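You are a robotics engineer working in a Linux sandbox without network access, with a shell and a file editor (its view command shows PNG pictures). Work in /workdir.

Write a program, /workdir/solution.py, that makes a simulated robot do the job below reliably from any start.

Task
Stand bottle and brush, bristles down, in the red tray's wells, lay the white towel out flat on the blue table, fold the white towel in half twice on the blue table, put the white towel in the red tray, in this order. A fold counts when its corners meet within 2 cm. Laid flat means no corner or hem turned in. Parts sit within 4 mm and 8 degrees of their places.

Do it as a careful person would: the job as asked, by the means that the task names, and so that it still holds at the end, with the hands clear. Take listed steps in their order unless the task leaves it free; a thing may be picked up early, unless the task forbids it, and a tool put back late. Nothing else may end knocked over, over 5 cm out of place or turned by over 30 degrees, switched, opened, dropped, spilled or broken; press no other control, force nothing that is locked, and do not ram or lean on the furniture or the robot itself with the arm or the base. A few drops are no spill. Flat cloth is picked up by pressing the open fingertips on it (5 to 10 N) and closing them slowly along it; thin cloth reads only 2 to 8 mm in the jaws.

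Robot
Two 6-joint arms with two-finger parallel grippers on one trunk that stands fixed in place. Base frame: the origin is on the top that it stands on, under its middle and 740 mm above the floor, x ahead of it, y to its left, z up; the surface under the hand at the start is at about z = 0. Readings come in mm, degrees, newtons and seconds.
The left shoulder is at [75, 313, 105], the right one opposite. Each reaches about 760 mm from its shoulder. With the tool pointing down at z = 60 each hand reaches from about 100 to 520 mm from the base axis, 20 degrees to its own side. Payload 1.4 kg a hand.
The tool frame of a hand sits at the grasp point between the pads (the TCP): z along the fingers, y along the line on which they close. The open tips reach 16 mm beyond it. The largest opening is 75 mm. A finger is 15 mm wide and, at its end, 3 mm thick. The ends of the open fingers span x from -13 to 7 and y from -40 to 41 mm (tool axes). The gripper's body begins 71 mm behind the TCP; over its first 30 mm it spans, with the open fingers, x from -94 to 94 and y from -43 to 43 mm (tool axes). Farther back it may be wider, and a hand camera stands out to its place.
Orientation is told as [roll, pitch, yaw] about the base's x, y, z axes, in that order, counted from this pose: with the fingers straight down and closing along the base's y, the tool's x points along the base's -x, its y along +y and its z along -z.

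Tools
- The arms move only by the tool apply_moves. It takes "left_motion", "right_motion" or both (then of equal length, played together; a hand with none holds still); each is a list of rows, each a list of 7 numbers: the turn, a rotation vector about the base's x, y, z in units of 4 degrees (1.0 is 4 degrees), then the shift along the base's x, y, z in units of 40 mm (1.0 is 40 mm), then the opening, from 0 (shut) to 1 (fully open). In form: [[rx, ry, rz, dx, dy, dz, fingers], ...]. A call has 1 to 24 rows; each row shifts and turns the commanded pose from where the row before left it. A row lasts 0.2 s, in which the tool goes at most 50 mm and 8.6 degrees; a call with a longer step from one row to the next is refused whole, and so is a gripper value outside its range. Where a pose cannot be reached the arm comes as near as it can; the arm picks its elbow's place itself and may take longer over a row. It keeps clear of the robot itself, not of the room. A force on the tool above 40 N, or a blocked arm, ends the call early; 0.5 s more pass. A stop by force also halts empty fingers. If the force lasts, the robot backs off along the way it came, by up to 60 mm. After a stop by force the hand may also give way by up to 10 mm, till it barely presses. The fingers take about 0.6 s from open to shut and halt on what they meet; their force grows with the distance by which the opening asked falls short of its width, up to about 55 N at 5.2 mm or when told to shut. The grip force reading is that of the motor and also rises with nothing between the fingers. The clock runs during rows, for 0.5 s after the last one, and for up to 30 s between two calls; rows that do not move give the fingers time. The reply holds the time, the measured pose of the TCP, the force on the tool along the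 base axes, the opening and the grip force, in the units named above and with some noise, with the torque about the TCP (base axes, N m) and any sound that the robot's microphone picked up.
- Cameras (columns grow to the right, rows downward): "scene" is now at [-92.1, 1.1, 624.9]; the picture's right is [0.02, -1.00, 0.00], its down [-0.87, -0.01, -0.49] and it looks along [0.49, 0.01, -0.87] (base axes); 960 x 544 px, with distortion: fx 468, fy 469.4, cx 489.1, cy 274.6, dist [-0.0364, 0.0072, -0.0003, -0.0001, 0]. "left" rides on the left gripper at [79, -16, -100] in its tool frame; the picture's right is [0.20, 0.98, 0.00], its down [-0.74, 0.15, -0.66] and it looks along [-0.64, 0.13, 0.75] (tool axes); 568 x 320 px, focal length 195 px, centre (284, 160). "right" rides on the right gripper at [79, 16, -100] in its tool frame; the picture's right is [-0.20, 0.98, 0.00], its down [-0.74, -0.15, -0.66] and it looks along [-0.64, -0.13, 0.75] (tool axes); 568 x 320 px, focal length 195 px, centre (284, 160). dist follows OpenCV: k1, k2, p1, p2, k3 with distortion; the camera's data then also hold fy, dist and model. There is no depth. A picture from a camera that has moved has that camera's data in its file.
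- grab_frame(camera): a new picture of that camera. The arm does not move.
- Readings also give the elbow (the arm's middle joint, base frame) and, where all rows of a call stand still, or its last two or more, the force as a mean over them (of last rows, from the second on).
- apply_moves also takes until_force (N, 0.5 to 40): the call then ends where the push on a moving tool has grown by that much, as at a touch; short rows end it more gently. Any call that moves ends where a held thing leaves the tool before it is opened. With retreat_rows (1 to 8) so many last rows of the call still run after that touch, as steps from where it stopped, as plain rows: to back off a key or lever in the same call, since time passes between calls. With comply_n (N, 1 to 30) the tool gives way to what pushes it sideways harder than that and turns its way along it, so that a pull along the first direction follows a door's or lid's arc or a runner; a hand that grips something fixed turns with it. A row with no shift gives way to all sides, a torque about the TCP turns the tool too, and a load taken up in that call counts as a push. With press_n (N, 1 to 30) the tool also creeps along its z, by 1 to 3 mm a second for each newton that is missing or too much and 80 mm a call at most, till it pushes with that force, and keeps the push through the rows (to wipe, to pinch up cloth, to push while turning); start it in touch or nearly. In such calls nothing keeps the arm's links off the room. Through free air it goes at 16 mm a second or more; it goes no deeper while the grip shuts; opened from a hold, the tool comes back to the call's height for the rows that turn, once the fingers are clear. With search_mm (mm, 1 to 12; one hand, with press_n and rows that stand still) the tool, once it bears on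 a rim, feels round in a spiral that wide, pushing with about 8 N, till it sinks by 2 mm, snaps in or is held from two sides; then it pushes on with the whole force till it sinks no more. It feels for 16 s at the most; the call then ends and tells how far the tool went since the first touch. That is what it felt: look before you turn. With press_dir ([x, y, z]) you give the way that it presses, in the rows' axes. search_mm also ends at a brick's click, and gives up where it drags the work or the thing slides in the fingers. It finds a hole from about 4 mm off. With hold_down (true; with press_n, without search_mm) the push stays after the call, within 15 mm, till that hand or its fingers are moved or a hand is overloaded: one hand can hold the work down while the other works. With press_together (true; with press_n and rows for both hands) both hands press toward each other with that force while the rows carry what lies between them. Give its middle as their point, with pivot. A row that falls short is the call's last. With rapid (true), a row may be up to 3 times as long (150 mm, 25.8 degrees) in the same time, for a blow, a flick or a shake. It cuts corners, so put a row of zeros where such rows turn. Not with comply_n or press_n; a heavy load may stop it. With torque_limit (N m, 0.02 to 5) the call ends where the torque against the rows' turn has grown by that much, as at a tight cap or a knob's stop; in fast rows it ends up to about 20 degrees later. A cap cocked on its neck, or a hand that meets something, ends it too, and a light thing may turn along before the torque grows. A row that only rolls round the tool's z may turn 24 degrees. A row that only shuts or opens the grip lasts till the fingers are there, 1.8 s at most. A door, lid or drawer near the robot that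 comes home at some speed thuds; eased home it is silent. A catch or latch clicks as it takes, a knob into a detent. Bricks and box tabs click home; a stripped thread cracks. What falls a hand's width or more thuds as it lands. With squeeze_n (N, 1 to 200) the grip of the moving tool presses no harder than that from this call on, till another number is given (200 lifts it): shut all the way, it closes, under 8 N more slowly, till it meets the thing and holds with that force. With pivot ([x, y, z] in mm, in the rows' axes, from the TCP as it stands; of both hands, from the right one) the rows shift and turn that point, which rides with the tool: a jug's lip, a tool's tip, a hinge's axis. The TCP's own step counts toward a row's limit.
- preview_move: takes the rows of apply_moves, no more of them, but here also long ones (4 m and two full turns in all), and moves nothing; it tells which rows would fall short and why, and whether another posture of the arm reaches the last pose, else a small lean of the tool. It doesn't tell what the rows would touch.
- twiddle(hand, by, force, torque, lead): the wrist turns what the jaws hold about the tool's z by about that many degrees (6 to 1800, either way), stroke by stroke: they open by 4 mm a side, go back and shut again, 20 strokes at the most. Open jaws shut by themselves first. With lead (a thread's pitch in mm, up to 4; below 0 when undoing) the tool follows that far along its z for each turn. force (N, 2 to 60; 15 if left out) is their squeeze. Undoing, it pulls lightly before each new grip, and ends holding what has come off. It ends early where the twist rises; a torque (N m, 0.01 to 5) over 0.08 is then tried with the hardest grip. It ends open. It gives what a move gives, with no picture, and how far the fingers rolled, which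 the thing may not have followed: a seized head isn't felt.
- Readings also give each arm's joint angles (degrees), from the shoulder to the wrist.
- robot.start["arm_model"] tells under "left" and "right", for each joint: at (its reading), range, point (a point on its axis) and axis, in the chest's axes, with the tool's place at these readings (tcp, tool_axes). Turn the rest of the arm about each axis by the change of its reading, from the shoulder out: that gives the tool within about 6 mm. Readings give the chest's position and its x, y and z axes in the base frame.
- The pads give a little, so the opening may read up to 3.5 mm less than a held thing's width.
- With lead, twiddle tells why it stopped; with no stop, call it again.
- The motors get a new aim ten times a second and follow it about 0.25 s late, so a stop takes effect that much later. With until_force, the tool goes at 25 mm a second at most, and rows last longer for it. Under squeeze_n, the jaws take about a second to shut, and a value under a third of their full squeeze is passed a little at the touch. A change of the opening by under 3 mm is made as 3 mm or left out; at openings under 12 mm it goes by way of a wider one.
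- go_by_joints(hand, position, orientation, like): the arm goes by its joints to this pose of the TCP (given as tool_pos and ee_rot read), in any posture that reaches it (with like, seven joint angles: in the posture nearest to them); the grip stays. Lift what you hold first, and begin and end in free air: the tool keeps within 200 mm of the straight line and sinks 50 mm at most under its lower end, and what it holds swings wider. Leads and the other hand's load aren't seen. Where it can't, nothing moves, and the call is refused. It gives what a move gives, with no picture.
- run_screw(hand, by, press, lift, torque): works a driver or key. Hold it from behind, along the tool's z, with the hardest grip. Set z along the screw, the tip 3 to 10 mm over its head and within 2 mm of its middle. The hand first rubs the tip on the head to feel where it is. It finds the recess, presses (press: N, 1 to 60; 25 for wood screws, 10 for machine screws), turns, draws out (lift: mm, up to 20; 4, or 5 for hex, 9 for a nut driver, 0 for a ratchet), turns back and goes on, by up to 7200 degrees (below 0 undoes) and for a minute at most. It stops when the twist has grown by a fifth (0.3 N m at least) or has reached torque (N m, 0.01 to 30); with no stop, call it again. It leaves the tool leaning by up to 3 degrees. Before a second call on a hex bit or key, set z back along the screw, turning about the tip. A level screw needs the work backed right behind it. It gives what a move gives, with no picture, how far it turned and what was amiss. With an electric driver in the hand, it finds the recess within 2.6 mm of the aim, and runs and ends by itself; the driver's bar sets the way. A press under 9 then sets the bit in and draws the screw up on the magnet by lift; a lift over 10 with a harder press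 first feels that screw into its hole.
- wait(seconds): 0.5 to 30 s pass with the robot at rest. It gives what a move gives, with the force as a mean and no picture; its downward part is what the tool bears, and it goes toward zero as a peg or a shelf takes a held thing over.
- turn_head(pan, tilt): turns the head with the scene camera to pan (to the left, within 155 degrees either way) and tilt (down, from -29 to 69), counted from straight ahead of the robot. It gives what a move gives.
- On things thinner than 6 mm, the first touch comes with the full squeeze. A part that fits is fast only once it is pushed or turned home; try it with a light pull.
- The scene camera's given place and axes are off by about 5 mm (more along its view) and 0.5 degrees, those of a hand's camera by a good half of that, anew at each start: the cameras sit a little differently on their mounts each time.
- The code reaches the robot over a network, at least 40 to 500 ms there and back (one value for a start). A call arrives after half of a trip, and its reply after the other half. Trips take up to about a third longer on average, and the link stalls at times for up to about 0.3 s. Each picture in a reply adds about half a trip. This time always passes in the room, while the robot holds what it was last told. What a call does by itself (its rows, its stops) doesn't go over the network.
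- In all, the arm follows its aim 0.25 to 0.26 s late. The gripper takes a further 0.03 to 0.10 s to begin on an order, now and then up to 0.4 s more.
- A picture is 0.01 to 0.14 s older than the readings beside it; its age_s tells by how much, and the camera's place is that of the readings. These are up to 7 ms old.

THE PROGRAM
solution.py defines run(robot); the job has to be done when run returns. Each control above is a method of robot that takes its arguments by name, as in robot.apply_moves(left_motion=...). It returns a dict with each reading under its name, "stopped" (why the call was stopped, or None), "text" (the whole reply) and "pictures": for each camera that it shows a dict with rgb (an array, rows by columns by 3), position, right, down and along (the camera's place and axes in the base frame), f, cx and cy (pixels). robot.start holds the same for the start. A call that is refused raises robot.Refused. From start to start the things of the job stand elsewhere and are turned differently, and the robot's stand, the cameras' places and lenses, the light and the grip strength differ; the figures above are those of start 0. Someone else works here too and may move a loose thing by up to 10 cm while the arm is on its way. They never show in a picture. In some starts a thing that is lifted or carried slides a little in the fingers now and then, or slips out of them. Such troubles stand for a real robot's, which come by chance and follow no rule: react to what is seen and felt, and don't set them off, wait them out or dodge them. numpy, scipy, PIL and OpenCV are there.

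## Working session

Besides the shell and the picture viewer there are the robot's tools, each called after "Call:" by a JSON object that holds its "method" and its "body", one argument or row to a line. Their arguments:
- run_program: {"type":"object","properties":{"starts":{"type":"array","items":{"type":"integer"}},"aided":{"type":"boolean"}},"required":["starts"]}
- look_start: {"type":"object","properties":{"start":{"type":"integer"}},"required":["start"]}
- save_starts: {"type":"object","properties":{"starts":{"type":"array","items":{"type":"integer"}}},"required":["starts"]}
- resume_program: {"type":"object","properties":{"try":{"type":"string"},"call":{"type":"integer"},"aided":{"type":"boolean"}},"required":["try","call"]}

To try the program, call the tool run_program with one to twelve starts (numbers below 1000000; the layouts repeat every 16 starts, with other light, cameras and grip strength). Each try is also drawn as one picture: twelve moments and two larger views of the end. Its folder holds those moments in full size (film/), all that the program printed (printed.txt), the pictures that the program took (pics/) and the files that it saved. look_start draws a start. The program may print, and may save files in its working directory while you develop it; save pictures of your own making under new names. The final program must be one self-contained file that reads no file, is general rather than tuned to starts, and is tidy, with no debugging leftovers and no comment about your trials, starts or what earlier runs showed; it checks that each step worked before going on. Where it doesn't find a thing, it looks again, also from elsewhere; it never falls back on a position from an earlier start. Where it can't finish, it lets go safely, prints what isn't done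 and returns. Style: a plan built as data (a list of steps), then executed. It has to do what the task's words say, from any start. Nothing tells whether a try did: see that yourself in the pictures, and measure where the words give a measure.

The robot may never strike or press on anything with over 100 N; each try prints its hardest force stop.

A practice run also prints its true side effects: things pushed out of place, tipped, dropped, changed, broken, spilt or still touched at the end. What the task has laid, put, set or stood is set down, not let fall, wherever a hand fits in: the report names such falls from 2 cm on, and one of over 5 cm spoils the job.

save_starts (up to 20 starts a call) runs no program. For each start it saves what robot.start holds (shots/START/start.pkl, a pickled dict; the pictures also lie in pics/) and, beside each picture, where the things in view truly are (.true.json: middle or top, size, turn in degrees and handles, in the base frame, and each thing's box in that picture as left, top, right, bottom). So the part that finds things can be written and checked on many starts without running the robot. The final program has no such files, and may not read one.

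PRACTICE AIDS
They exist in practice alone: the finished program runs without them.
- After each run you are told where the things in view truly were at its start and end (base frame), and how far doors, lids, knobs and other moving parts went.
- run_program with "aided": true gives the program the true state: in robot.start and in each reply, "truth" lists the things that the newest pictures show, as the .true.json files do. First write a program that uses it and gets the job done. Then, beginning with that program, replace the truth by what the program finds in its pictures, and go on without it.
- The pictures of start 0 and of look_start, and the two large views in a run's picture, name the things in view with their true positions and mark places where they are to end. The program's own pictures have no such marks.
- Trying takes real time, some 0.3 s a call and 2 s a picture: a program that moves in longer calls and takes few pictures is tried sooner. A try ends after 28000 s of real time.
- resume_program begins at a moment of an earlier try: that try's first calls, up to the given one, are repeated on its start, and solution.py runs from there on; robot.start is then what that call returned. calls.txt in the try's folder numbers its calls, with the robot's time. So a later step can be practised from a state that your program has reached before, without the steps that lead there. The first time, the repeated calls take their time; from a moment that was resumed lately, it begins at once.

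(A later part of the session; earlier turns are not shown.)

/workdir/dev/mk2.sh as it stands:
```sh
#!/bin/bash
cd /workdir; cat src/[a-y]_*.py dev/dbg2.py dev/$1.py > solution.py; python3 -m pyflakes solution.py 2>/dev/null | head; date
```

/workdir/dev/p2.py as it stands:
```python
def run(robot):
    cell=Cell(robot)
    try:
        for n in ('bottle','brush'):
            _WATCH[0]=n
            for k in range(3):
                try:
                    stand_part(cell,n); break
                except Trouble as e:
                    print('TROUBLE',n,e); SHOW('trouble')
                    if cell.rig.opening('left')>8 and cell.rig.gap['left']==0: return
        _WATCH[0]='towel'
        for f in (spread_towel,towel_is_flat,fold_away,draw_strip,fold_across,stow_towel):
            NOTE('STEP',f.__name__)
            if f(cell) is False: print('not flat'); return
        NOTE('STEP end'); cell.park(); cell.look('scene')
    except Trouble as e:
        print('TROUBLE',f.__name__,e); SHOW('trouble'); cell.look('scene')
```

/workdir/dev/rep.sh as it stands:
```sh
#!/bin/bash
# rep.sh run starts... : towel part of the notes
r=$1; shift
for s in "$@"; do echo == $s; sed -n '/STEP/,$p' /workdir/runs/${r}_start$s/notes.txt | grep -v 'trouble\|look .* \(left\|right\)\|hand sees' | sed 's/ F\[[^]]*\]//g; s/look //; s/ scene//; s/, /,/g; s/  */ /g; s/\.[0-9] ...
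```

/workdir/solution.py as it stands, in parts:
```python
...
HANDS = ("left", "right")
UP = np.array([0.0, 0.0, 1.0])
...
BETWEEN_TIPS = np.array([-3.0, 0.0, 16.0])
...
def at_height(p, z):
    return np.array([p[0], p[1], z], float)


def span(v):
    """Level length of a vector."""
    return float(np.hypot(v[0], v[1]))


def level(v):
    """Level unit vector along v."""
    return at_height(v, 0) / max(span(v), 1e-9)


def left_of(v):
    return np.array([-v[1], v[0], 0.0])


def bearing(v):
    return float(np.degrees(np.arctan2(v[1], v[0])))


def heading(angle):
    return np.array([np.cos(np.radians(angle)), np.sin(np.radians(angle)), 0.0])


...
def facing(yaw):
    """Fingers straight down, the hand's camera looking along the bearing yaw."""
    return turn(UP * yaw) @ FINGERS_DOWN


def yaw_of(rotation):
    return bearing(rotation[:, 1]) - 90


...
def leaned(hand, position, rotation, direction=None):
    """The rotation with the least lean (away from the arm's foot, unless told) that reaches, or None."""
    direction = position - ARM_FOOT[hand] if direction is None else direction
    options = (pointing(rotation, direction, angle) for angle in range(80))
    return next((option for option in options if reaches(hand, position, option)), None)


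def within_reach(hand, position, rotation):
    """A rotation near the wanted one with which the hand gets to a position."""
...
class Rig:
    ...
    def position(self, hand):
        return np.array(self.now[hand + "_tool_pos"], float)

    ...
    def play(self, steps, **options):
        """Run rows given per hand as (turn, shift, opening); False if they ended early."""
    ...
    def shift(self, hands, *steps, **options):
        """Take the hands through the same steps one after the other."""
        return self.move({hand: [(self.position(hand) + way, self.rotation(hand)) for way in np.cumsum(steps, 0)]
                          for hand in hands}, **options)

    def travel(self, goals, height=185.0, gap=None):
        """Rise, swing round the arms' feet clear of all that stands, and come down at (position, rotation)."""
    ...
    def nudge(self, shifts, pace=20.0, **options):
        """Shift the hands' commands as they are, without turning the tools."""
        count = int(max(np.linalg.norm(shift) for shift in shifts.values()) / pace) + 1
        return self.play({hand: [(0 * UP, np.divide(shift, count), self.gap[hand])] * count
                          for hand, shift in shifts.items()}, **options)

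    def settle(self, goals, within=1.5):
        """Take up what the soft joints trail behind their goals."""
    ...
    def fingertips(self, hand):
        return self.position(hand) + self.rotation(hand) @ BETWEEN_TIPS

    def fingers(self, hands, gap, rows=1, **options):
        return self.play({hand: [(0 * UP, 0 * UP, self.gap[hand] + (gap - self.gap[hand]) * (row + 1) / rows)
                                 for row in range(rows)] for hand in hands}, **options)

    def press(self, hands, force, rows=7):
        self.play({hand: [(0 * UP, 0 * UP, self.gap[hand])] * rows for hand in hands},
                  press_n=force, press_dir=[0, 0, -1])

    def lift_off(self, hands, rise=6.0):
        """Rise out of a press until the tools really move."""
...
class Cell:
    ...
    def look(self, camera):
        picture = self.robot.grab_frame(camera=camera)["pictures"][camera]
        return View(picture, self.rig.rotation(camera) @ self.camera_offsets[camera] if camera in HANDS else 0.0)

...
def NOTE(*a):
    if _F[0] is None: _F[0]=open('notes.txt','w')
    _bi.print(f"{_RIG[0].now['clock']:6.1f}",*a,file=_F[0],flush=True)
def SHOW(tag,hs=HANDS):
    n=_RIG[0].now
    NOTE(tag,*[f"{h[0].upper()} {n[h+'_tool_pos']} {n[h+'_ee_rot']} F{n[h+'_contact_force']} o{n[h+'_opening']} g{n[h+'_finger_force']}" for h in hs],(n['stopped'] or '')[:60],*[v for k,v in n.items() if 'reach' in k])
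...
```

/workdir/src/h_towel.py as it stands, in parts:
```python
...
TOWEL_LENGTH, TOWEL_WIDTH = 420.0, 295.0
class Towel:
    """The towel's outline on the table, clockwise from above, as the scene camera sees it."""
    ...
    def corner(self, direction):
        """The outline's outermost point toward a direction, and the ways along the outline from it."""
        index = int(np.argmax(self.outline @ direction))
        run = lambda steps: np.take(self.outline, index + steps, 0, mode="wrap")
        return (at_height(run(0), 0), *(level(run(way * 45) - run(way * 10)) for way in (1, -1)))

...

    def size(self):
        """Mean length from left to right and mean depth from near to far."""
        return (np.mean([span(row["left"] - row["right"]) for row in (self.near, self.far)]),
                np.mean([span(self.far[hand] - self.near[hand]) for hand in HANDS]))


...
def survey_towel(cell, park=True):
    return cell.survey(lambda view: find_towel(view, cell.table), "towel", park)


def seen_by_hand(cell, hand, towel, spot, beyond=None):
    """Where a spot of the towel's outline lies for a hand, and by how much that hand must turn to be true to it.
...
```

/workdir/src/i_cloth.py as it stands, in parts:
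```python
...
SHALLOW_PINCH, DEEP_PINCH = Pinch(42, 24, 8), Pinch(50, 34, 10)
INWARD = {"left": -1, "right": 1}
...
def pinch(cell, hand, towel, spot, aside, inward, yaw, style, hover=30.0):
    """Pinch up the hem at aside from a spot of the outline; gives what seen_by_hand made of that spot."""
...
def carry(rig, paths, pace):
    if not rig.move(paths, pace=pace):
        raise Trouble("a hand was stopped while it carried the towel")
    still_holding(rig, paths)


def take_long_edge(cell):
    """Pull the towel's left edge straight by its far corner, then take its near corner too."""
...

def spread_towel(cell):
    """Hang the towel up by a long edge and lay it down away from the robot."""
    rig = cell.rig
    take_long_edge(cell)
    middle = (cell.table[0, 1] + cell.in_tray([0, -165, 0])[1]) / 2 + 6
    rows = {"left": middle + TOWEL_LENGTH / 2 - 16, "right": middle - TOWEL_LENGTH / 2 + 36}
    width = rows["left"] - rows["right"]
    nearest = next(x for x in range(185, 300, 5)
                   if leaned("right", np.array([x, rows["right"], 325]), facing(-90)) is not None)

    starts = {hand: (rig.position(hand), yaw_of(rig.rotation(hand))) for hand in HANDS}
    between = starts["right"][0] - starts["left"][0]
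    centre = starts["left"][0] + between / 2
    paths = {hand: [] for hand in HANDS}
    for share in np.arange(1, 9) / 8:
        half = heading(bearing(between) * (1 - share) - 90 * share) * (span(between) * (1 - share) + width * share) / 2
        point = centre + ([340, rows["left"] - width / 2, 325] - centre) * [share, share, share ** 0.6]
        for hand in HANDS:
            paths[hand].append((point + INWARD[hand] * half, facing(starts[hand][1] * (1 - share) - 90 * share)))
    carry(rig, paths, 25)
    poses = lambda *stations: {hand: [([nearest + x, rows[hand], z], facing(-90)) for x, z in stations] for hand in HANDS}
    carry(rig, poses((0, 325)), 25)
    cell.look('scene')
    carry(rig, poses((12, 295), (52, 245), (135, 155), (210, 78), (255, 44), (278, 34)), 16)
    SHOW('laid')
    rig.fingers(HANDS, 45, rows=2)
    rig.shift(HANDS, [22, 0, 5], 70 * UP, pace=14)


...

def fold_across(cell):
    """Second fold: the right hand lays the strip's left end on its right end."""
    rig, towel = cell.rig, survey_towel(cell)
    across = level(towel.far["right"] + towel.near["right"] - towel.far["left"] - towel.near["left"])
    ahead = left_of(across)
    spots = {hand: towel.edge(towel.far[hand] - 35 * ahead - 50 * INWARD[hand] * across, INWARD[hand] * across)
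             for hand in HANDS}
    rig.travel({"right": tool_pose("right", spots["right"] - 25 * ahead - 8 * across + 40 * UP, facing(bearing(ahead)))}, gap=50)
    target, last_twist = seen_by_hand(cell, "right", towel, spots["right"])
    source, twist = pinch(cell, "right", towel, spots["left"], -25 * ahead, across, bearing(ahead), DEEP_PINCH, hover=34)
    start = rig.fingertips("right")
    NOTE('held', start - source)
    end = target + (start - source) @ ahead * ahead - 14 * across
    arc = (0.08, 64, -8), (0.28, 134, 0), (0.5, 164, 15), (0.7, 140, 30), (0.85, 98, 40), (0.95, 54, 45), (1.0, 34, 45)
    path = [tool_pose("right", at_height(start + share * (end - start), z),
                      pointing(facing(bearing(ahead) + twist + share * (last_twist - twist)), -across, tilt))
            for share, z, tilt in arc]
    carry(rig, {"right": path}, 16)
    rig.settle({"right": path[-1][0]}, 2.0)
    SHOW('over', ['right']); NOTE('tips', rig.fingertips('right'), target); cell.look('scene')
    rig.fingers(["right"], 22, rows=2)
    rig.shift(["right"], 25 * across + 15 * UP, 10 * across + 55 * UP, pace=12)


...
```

View /tmp/a.png

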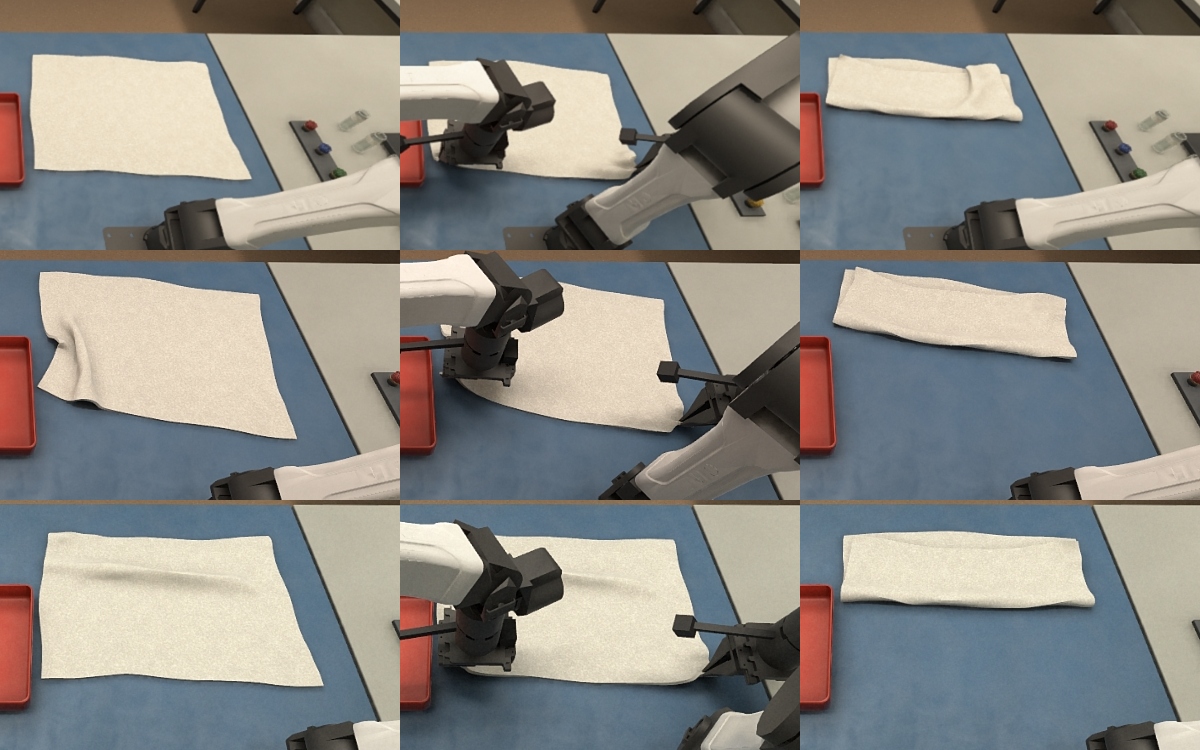

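```bash
cd /workdir && for s in 7 8 14 15; do W=170 bash dev/rep.sh 026 $s | sed -n '1,/^ *[0-9.]* flat/p' | grep -v 'STEP\|flat' ; done; cat > /tmp/v.py <<'E'
import cv2,numpy as np,re
ims=[]
for s in (0,7,8,14):
    d=f'/workdir/runs/026_start{s}/'
    n=open(d+'notes.txt').read().split('STEP spread')[1]
    t=re.findall(r'look (\d+) (scene)',n)[:3]
    ims.append(np.hstack([cv2.resize(cv2.imread(f'{d}{a}_{b}.png')[60:500,330:960],(420,293)) for a,b in t]))
cv2.imwrite('/tmp/a.png',np.vstack(ims))
E
python3 /tmp/v.py
```

```text
== 7
 115.0 014 [[280,-415,9],[468,-189,18],[146,-188,3],[112,-476,3]] top 42.0 open 0.67
 133.5 pressed R [432,-196,21] [-9,-1,-6] o50.0 g0.1 
 140.0 pinched R [425,-216,29] [-9,0,-6] o2.8 g37.1 
 146.7 016 [[447,-386,9],[568,-373,65],[265,-127,26],[197,-405,3]] top 65.0 open 0.67
 164.6 pressed L [280,-154,27] [-16,-11,-33] o50.0 g0.0 
 170.1 pinched L [270,-171,30] [-16,-11,-33] o2.8 g52.4 
 176.7 018 [[160,-521,45],[198,-503,332],[200,-94,315],[213,-118,40]] top 336.0 open 0.1
 185.2 laid L [451,-116,47] [21,-22,-95] o2.4 g51.9 R [454,-474,42] [-1,0,-87] o2.4 g36.6 
 196.9 019 [[182,-506,3],[476,-518,3],[500,-106,3],[204,-88,3]] top 7.0 open 1.0
== 8
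 98.8 014 [[329,-391,9],[418,-111,18],[119,-232,3],[197,-511,3]] top 42.0 open 0.66
 115.0 pressed R [389,-117,21] [-10,-0,6] o49.7 g0.2 
 121.4 pinched R [388,-137,25] [-10,0,6] o2.4 g49.1 
 130.2 016 [[461,-346,9],[554,-401,53],[236,-176,16],[222,-391,3]] top 59.0 open 0.58
 148.8 pressed L [264,-161,29] [-18,-10,-26] o49.7 g0.0 
 155.7 pinched L [254,-180,32] [-18,-10,-26] o5.4 g40.3 
 162.7 018 [[212,-475,38],[177,-505,323],[187,-117,298],[259,-164,102]] top 345.0 open 0.15
 171.3 laid L [456,-112,46] [21,-21,-93] o5.1 g38.4 R [458,-484,39] [-0,-0,-89] o2.4 g48.2 
 188.1 019 [[192,-469,3],[488,-510,4],[544,-96,3],[285,-75,3]] top 28.0 open 0.96
== 14
 79.0 015 [[279,-212,9],[391,60,18],[83,-36,3],[138,-321,3]] top 42.0 open 0.67
 96.7 pressed R [370,33,20] [-10,-17,13] o49.9 g0.0 
 102.7 pinched R [372,10,26] [-10,-15,14] o5.5 g6.1 
 110.3 017 [[413,-225,9],[564,-234,55],[245,0,22],[164,-199,3]] top 67.0 open 0.63
 122.4 pressed L [272,1,22] [-10,1,-20] o49.5 g0.0 
 128.1 pinched L [262,-18,29] [-10,1,-20] o4.7 g48.7 
 134.2 019 [[198,-337,63],[238,-357,340],[245,51,307],[277,26,95]] top 347.0 open 0.15
 142.5 laid L [498,33,40] [11,-7,-91] o4.7 g47.8 R [504,-329,38] [1,1,-88] o3.5 g59.2 
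 153.9 020 [[238,-333,3],[533,-365,5],[589,45,2],[297,82,3]] top 9.0 open 1.0
== 15
 98.5 016 [[295,-226,9],[380,56,18],[83,-69,3],[165,-348,3]] top 42.0 open 0.67
 112.8 pressed R [356,57,24] [-8,-14,11] o49.8 g0.0 
 117.9 pinched R [357,38,29] [-8,-13,11] o2.8 g52.6 
 125.6 018 [[404,-242,9],[549,-244,42],[256,23,36],[153,-231,3]] top 53.0 open 0.68
 137.5 pressed L [268,5,22] [-10,-0,-32] o49.6 g0.1 
 142.6 pinched L [257,-10,25] [-9,-0,-33] o2.8 g52.2 
 148.8 020 [[250,-257,13],[252,-267,304],[225,113,336],[216,109,73]] top 353.0 open 0.16
 157.0 laid L [505,91,42] [7,-3,-90] o2.7 g51.9 R [512,-277,41] [2,0,-89] o2.1 g49.0 
 168.1 021 [[236,-271,3],[531,-296,3],[562,114,3],[282,132,23]] top 23.0 open 1.0
```

View /tmp/a.png

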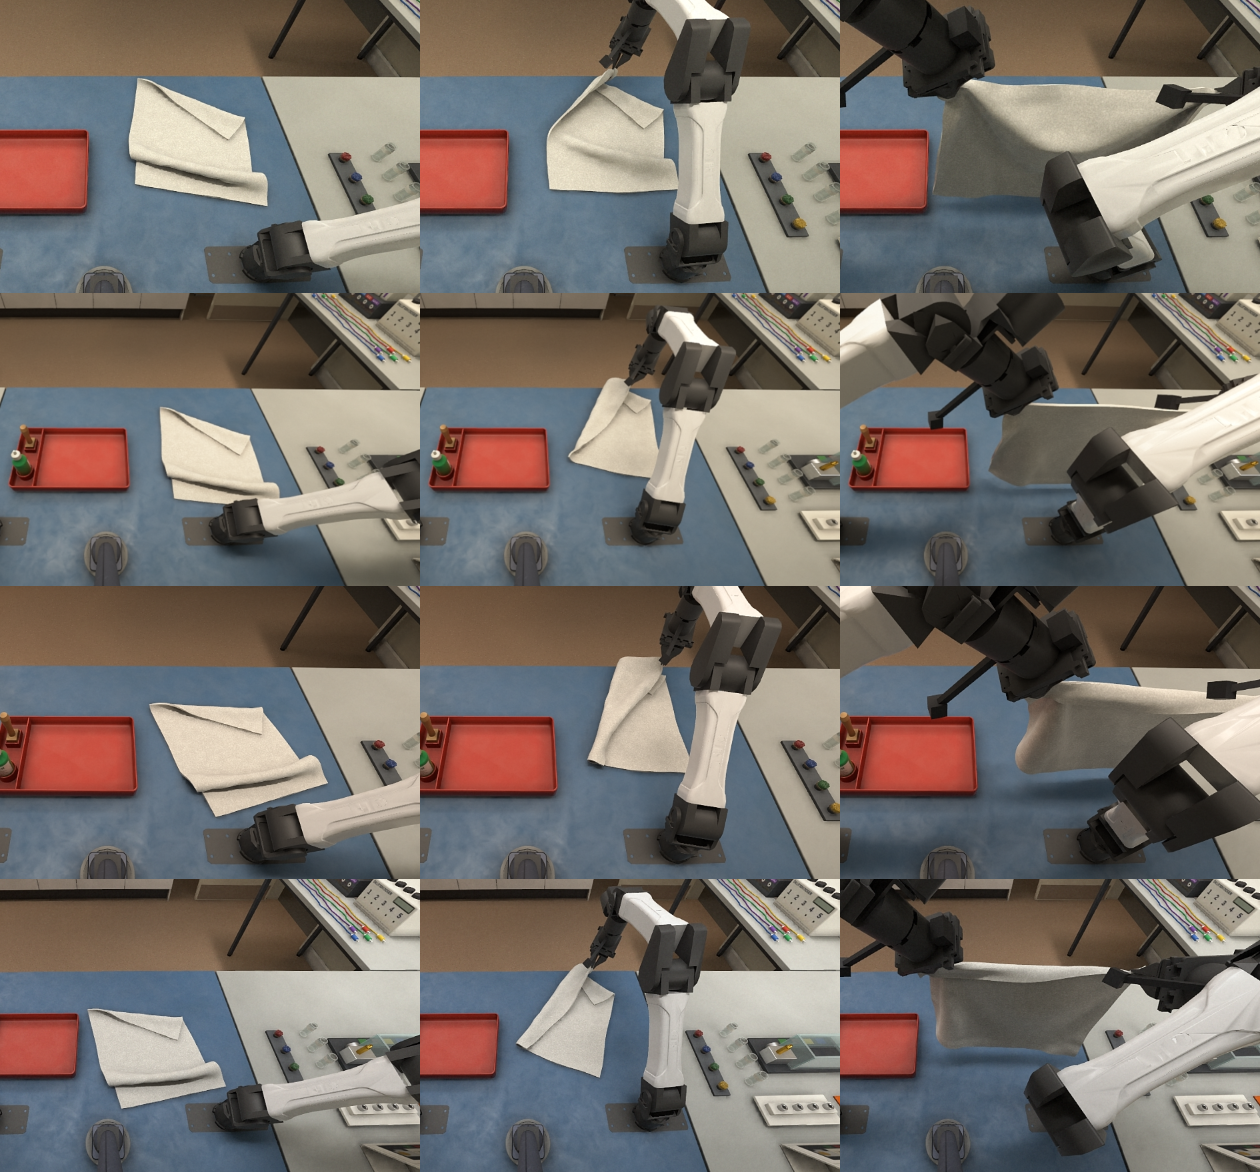

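```bash
cd /workdir && grep -h " flat " runs/026_*/notes.txt && python3 - <<'E'
import re
p='src/i_cloth.py'; s=open(p).read()
a=s.index('def spread_towel'); b=s.index('def fold_across')
new='''def towel_lane(cell):
    """The y of the towel's left and right end where it lies on the blue table, as far from the tray as may be."""
    right = cell.table[0, 1] + 15
    return {"left": right + TOWEL_LENGTH, "right": right}


def spread_towel(cell):
    """Hang the towel up by a long edge and lay it down away from the robot."""
    rig, lane = cell.rig, towel_lane(cell)
    take_long_edge(cell)
    rows = {"left": lane["left"] - 18, "right": lane["right"] + 36}
    nearest = next(x for x in range(185, 300, 5)
                   if leaned("right", np.array([x, rows["right"], 325]), facing(-90)) is not None)
    hung = {"left": np.array([nearest - 28, rows["left"], 325]), "right": np.array([nearest, rows["right"], 325])}

    held = {hand: rig.position(hand) for hand in HANDS}
    yaws = {hand: yaw_of(rig.rotation(hand)) for hand in HANDS}
    first, last = (points["right"] - points["left"] for points in (held, hung))
    centre, goal = held["left"] + first / 2, np.array([340, hung["left"][1] + last[1] / 2, 325])
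    paths = {hand: [] for hand in HANDS}
    for share in np.arange(1, 9) / 8:
        half = heading(bearing(first) * (1 - share) + bearing(last) * share) \\
            * (span(first) * (1 - share) + span(last) * share) / 2
        point = centre + (goal - centre) * [share, share, share ** 0.6]
        for hand in HANDS:
            paths[hand].append((point + INWARD[hand] * half, facing(yaws[hand] * (1 - share) - 90 * share)))
    carry(rig, paths, 25)

    def poses(*stations):
        return {hand: [(at_height(hung[hand] + [x, 0, 0], z), facing(-90)) for x, z in stations] for hand in HANDS}

    carry(rig, poses((0, 325)), 25)
    cell.look('scene')
    carry(rig, poses((12, 295), (52, 245), (135, 155), (210, 78), (255, 42), (305, 34)), 16)
    SHOW('laid')
    rig.fingers(HANDS, 45, rows=2)
    rig.shift(HANDS, [22, 0, 5], 70 * UP, pace=14)


def towel_is_flat(cell):
    towel = survey_towel(cell)
    length, depth = towel.size()
    diagonals = [span(towel.far[one] - towel.near[other]) for one, other in (HANDS, HANDS[::-1])]
    NOTE('flat', round(length), round(depth), np.round(diagonals), round(towel.area / TOWEL_LENGTH / TOWEL_WIDTH, 3))
    return towel.area > 0.9 * TOWEL_LENGTH * TOWEL_WIDTH


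def tool_pose(hand, tips, rotation):
    """The pose that has the fingertips at a point, with the rotation or as near to it as the arm allows."""
    rotation = within_reach(hand, tips - rotation @ BETWEEN_TIPS + 8 * UP, rotation)
    return tips - rotation @ BETWEEN_TIPS, rotation


def slide(rig, spots, ways):
    """Press on the cloth at a spot for each hand and slide it along the table."""
    rig.travel({hand: tool_pose(hand, spots[hand] + 46 * UP, facing(-45)) for hand in HANDS}, gap=16)
    rig.settle({hand: tool_pose(hand, spots[hand] + 40 * UP, facing(-45))[0] for hand in HANDS}, 4.0)
    for hand in HANDS:
        rig.nudge({hand: UP * (12 - rig.fingertips(hand)[2])}, pace=6, until_force=12)
    rig.press(HANDS, 5)
    SHOW('slide')
    rig.nudge(ways, pace=12, press_n=5, press_dir=[0, 0, -1])
    SHOW('slid'); NOTE('ways', *ways.values())
    rig.lift_off(HANDS, 30)


def smooth_towel(cell):
    """Draw the towel square and taut by two corners."""
    towel, lane = survey_towel(cell), towel_lane(cell)
    nearest = min(corner[0] for corner in towel.near.values())
    if nearest > 215:
        corners, outward, x = towel.near, -towel.ahead, np.clip(nearest - 30, 190, 220)
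    else:
        corners, outward, x = towel.far, towel.ahead, max(corner[0] for corner in towel.far.values()) + 30
    slide(cell.rig, {hand: corners[hand] - 30 * outward + 32 * INWARD[hand] * towel.left for hand in HANDS},
          {hand: np.array([x, lane[hand] - 5 * INWARD[hand], 0]) - corners[hand] for hand in HANDS})


def fold_away(cell):
    """First fold: both hands lay the near corners on the far ones."""
    rig, towel = cell.rig, survey_towel(cell)
    ahead = level(sum(towel.far.values()) - sum(towel.near.values()))
    yaw, inward = bearing(ahead) - 90, {hand: INWARD[hand] * left_of(ahead) for hand in HANDS}
    pull = -ahead * np.clip(min(corner[0] for corner in towel.near.values()) - 195, 14, 60)
    offsets, starts, far, twists = {}, {}, {}, {}
    for hand, short in zip(HANDS, (18, 13)):
        near, twists[hand] = pinch(cell, hand, towel, towel.near[hand], 14 * inward[hand], ahead, yaw, SHALLOW_PINCH)
        aside = ((rig.fingertips(hand) - near) @ inward[hand] - 5) * inward[hand]
        offsets[hand], starts[hand] = aside - short * ahead, near + aside + pull
        far[hand] = towel.far[hand] + near - towel.near[hand] + pull
        NOTE('held', hand, rig.fingertips(hand) - near)
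    cell.look('scene')

    def arc(*stations):
        return {hand: [tool_pose(hand, at_height(starts[hand] + share * (far[hand] + offsets[hand] - starts[hand]), z),
                                 facing(yaw + twists[hand])) for share, z in stations] for hand in HANDS}

    carry(rig, arc((0.0, 16)), 8)
    SHOW('pulled'); cell.look('scene')
    carry(rig, arc((0.08, 49), (0.28, 99), (0.5, 119), (0.7, 100), (0.82, 66), (0.86, 42)), 16)
    for hand in HANDS:
        far[hand], twists[hand] = seen_by_hand(cell, hand, towel.moved(pull), towel.far[hand] + pull, beyond=ahead)
    carry(rig, arc((0.95, 32), (1.0, 20)), 10)
    rig.settle({hand: poses[0][0] for hand, poses in arc((1.0, 19)).items()}, 2.0)
    SHOW('over'); NOTE('tips', rig.fingertips('left'), rig.fingertips('right')); cell.look('left'); cell.look('right'); cell.look('scene')
    rig.play({hand: [(0 * UP, 4 * ahead, gap) for gap in (14, 28)] for hand in HANDS})
    rig.shift(HANDS, 14 * ahead + 6 * UP, 70 * UP, pace=12)


def draw_strip(cell):
    """Slide the folded strip in line with the tray, a hand's breadth from it."""
    towel, lane = survey_towel(cell), towel_lane(cell)
    NOTE('strip', np.round(towel.size()))
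    length, depth = towel.size()
    ends = {hand: (towel.near[hand] + towel.far[hand]) / 2 for hand in HANDS}
    goals = {hand: np.array([cell.tray[0][0], lane["right"] + length * (hand == "left"), 0]) for hand in HANDS}
    along = level(ends["left"] - ends["right"])
    spots = {hand: ends[hand] + 60 * INWARD[hand] * along + (depth / 2 - 38) * left_of(along) for hand in HANDS}
    slide(cell.rig, spots, {hand: goals[hand] + [38 - depth / 2, 60 * INWARD[hand], 0] - spots[hand] for hand in HANDS})


'''
s=s[:a]+new+s[b:]
open(p,'w').write(s)
p='src/h_towel.py'; s=open(p).read()
s=s.replace('''    def size(self):''','''    def moved(self, shift):
        return Towel(self.outline + shift)

    def size(self):''')
open(p,'w').write(s)
p='dev/p2.py'; s=open(p).read()
s=s.replace("(spread_towel,towel_is_flat,fold_away","(spread_towel,towel_is_flat,smooth_towel,towel_is_flat,fold_away").replace("if f(cell) is False: print('not flat'); return","f(cell)")
open(p,'w').write(s)
E
cat > dev/sum.py <<'E'
import sys,re,glob,ast,numpy as np
np.set_printoptions(suppress=True,precision=0,linewidth=200)
def I(v): return ','.join(str(int(round(x))) for x in np.ravel(v))
def load(d):
    steps=[]; 
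    for l in open(d+'/notes.txt'):
        if 'STEP' in l: steps.append([l.split('STEP')[1].strip(),[]])
        elif steps: steps[-1][1].append(l)
    return steps
def cs(l):
    m=re.search(r'(\[\[.*\]\]) top (\S+) open (\S+)',l)
    return (np.array(ast.literal_eval(m.group(1)),float),float(m.group(2)),float(m.group(3))) if m else None
def looks(ls): return [cs(l) for l in ls if ' scene' in l and cs(l)]
def spread(c): return max(np.hypot(*(a-b)[:2]) for a in c for b in c)
def opens(ls,tag): return [x for l in ls if tag in l for x in re.findall(r' o(\S+)',l)]
run=sys.argv[1]; want=sys.argv[2] if len(sys.argv)>2 else 'flat,f1,f2'
for d in sorted(glob.glob(f'/workdir/runs/{run}_start*'),key=lambda d:int(d.split('start')[1])):
    st=load(d); o=[d.split('start')[1].rjust(3)]
    for k,(n,ls) in enumerate(st):
        nxt=next((looks(x[1])[0] for x in st[k+1:] if looks(x[1])),None)
        if nxt is None: continue
        c,top,op=nxt
        if 'flat' in want and n in('spread_towel','smooth_towel'):
            ar=[l.split()[-1] for x in st[k+1:k+2] for l in x[1] if ' flat ' in l]
            o.append(f"{n[:3]} {'/'.join(opens(ls,'laid'))} open{op} a{ar[0] if ar else ''} top{top:.0f} nr{I(c[0,:2])} nl{I(c[3,:2])} fl{I(c[2,:2])}|")
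        if 'f1' in want and n=='fold_away':
            L=looks(ls); tp=[l for l in ls if ' tips ' in l]
            t=np.array([float(x) for x in re.findall(r'-?\d+\.?\d*',tp[0].split('tips')[1])]).reshape(2,3) if tp else np.zeros((2,3))
            o.append(f"F1 o{'/'.join(opens(ls,'over'))} top{I([x[1] for x in L[1:3]])} over L{I(L[-1][0][3]-L[-1][0][2])} R{I(L[-1][0][0]-L[-1][0][1])} => L({I(c[3]-c[2])}) R({I(c[0]-c[1])}) bot L{I((c-L[-1][0])[2,:2])} R{I((c-L[-1][0])[1,:2])}|")
        if 'f2' in want and n=='draw_strip': o.append(f"D L({I((c[3]-c[2])[:2])}) R({I((c[0]-c[1])[:2])}) c2 {I(c[2,:2])} c1 {I(c[1,:2])}|")
        if 'f2' in want and n in('fold_across','stow_towel'):
            o.append(f"{'F2' if 'fold' in n else 'ST'} o{'/'.join(opens(ls,'pinched')+opens(ls,'crease'))} c0({I((c[0]-c[1])[:2])}) c2({I((c[2]-c[1])[:2])}) c3({I((c[3]-c[1])[:2])}) S{spread(c):.0f}"+(f" c1 {I(c[1])}" if 'stow' in n else '')+'|')
    pr=open(d+'/printed.txt').read().strip().replace('\n','; ')
    print(' '.join(o),pr[:150] if 'f2' in want else '')
E
python3 dev/sum.py 026 f1; bash dev/mk2.sh p2; grep -c "def smooth_towel" solution.py
```

```text
 168.3 flat 410 293 [509. 499.] 0.946
 153.9 flat 419 300 [520. 510.] 1.014
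 168.1 flat 407 285 [505. 488.] 0.982
 196.9 flat 411 295 [507. 504.] 0.989
 188.1 flat 409 279 [510. 478.] 0.93
  0 F1 over/2.7/2.7 top22,27 over L-27,-20,18 R-25,8,11 => L(-9,-17,12) R(-17,6,16) bot L-13,0 R2,1| 
  7 F1 over/2.8/2.8 top28,32 over L-23,-24,4 R-24,8,15 => L(-4,-27,20) R(28,22,6) bot L-1,3 R0,0| 
  8 F1 over/2.4/2.7 top28,28 over L-26,-5,9 R-20,13,21 => L(-6,-19,15) R(-5,2,11) bot L2,-3 R-2,0| 
 14 F1 over/2.3/2.3 top17,23 over L-20,-10,16 R-27,3,16 => L(-2,-4,14) R(-16,0,11) bot L-8,3 R3,4| 
 15 F1 over/4.1/3.1 top26,32 over L-35,-5,29 R-17,8,16 => L(9,-5,7) R(-8,-1,8) bot L-10,4 R-1,-2| 
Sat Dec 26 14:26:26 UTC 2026
1
```

```bash
cd /workdir && sed -i "s/r' o(\\\\S+)'/r' o(\\\\d\\\\S*)'/" dev/sum.py && grep -n "def opens" dev/sum.py
```

```text
15:def opens(ls,tag): return [x for l in ls if tag in l for x in re.findall(r' o(\d\S*)',l)]
```

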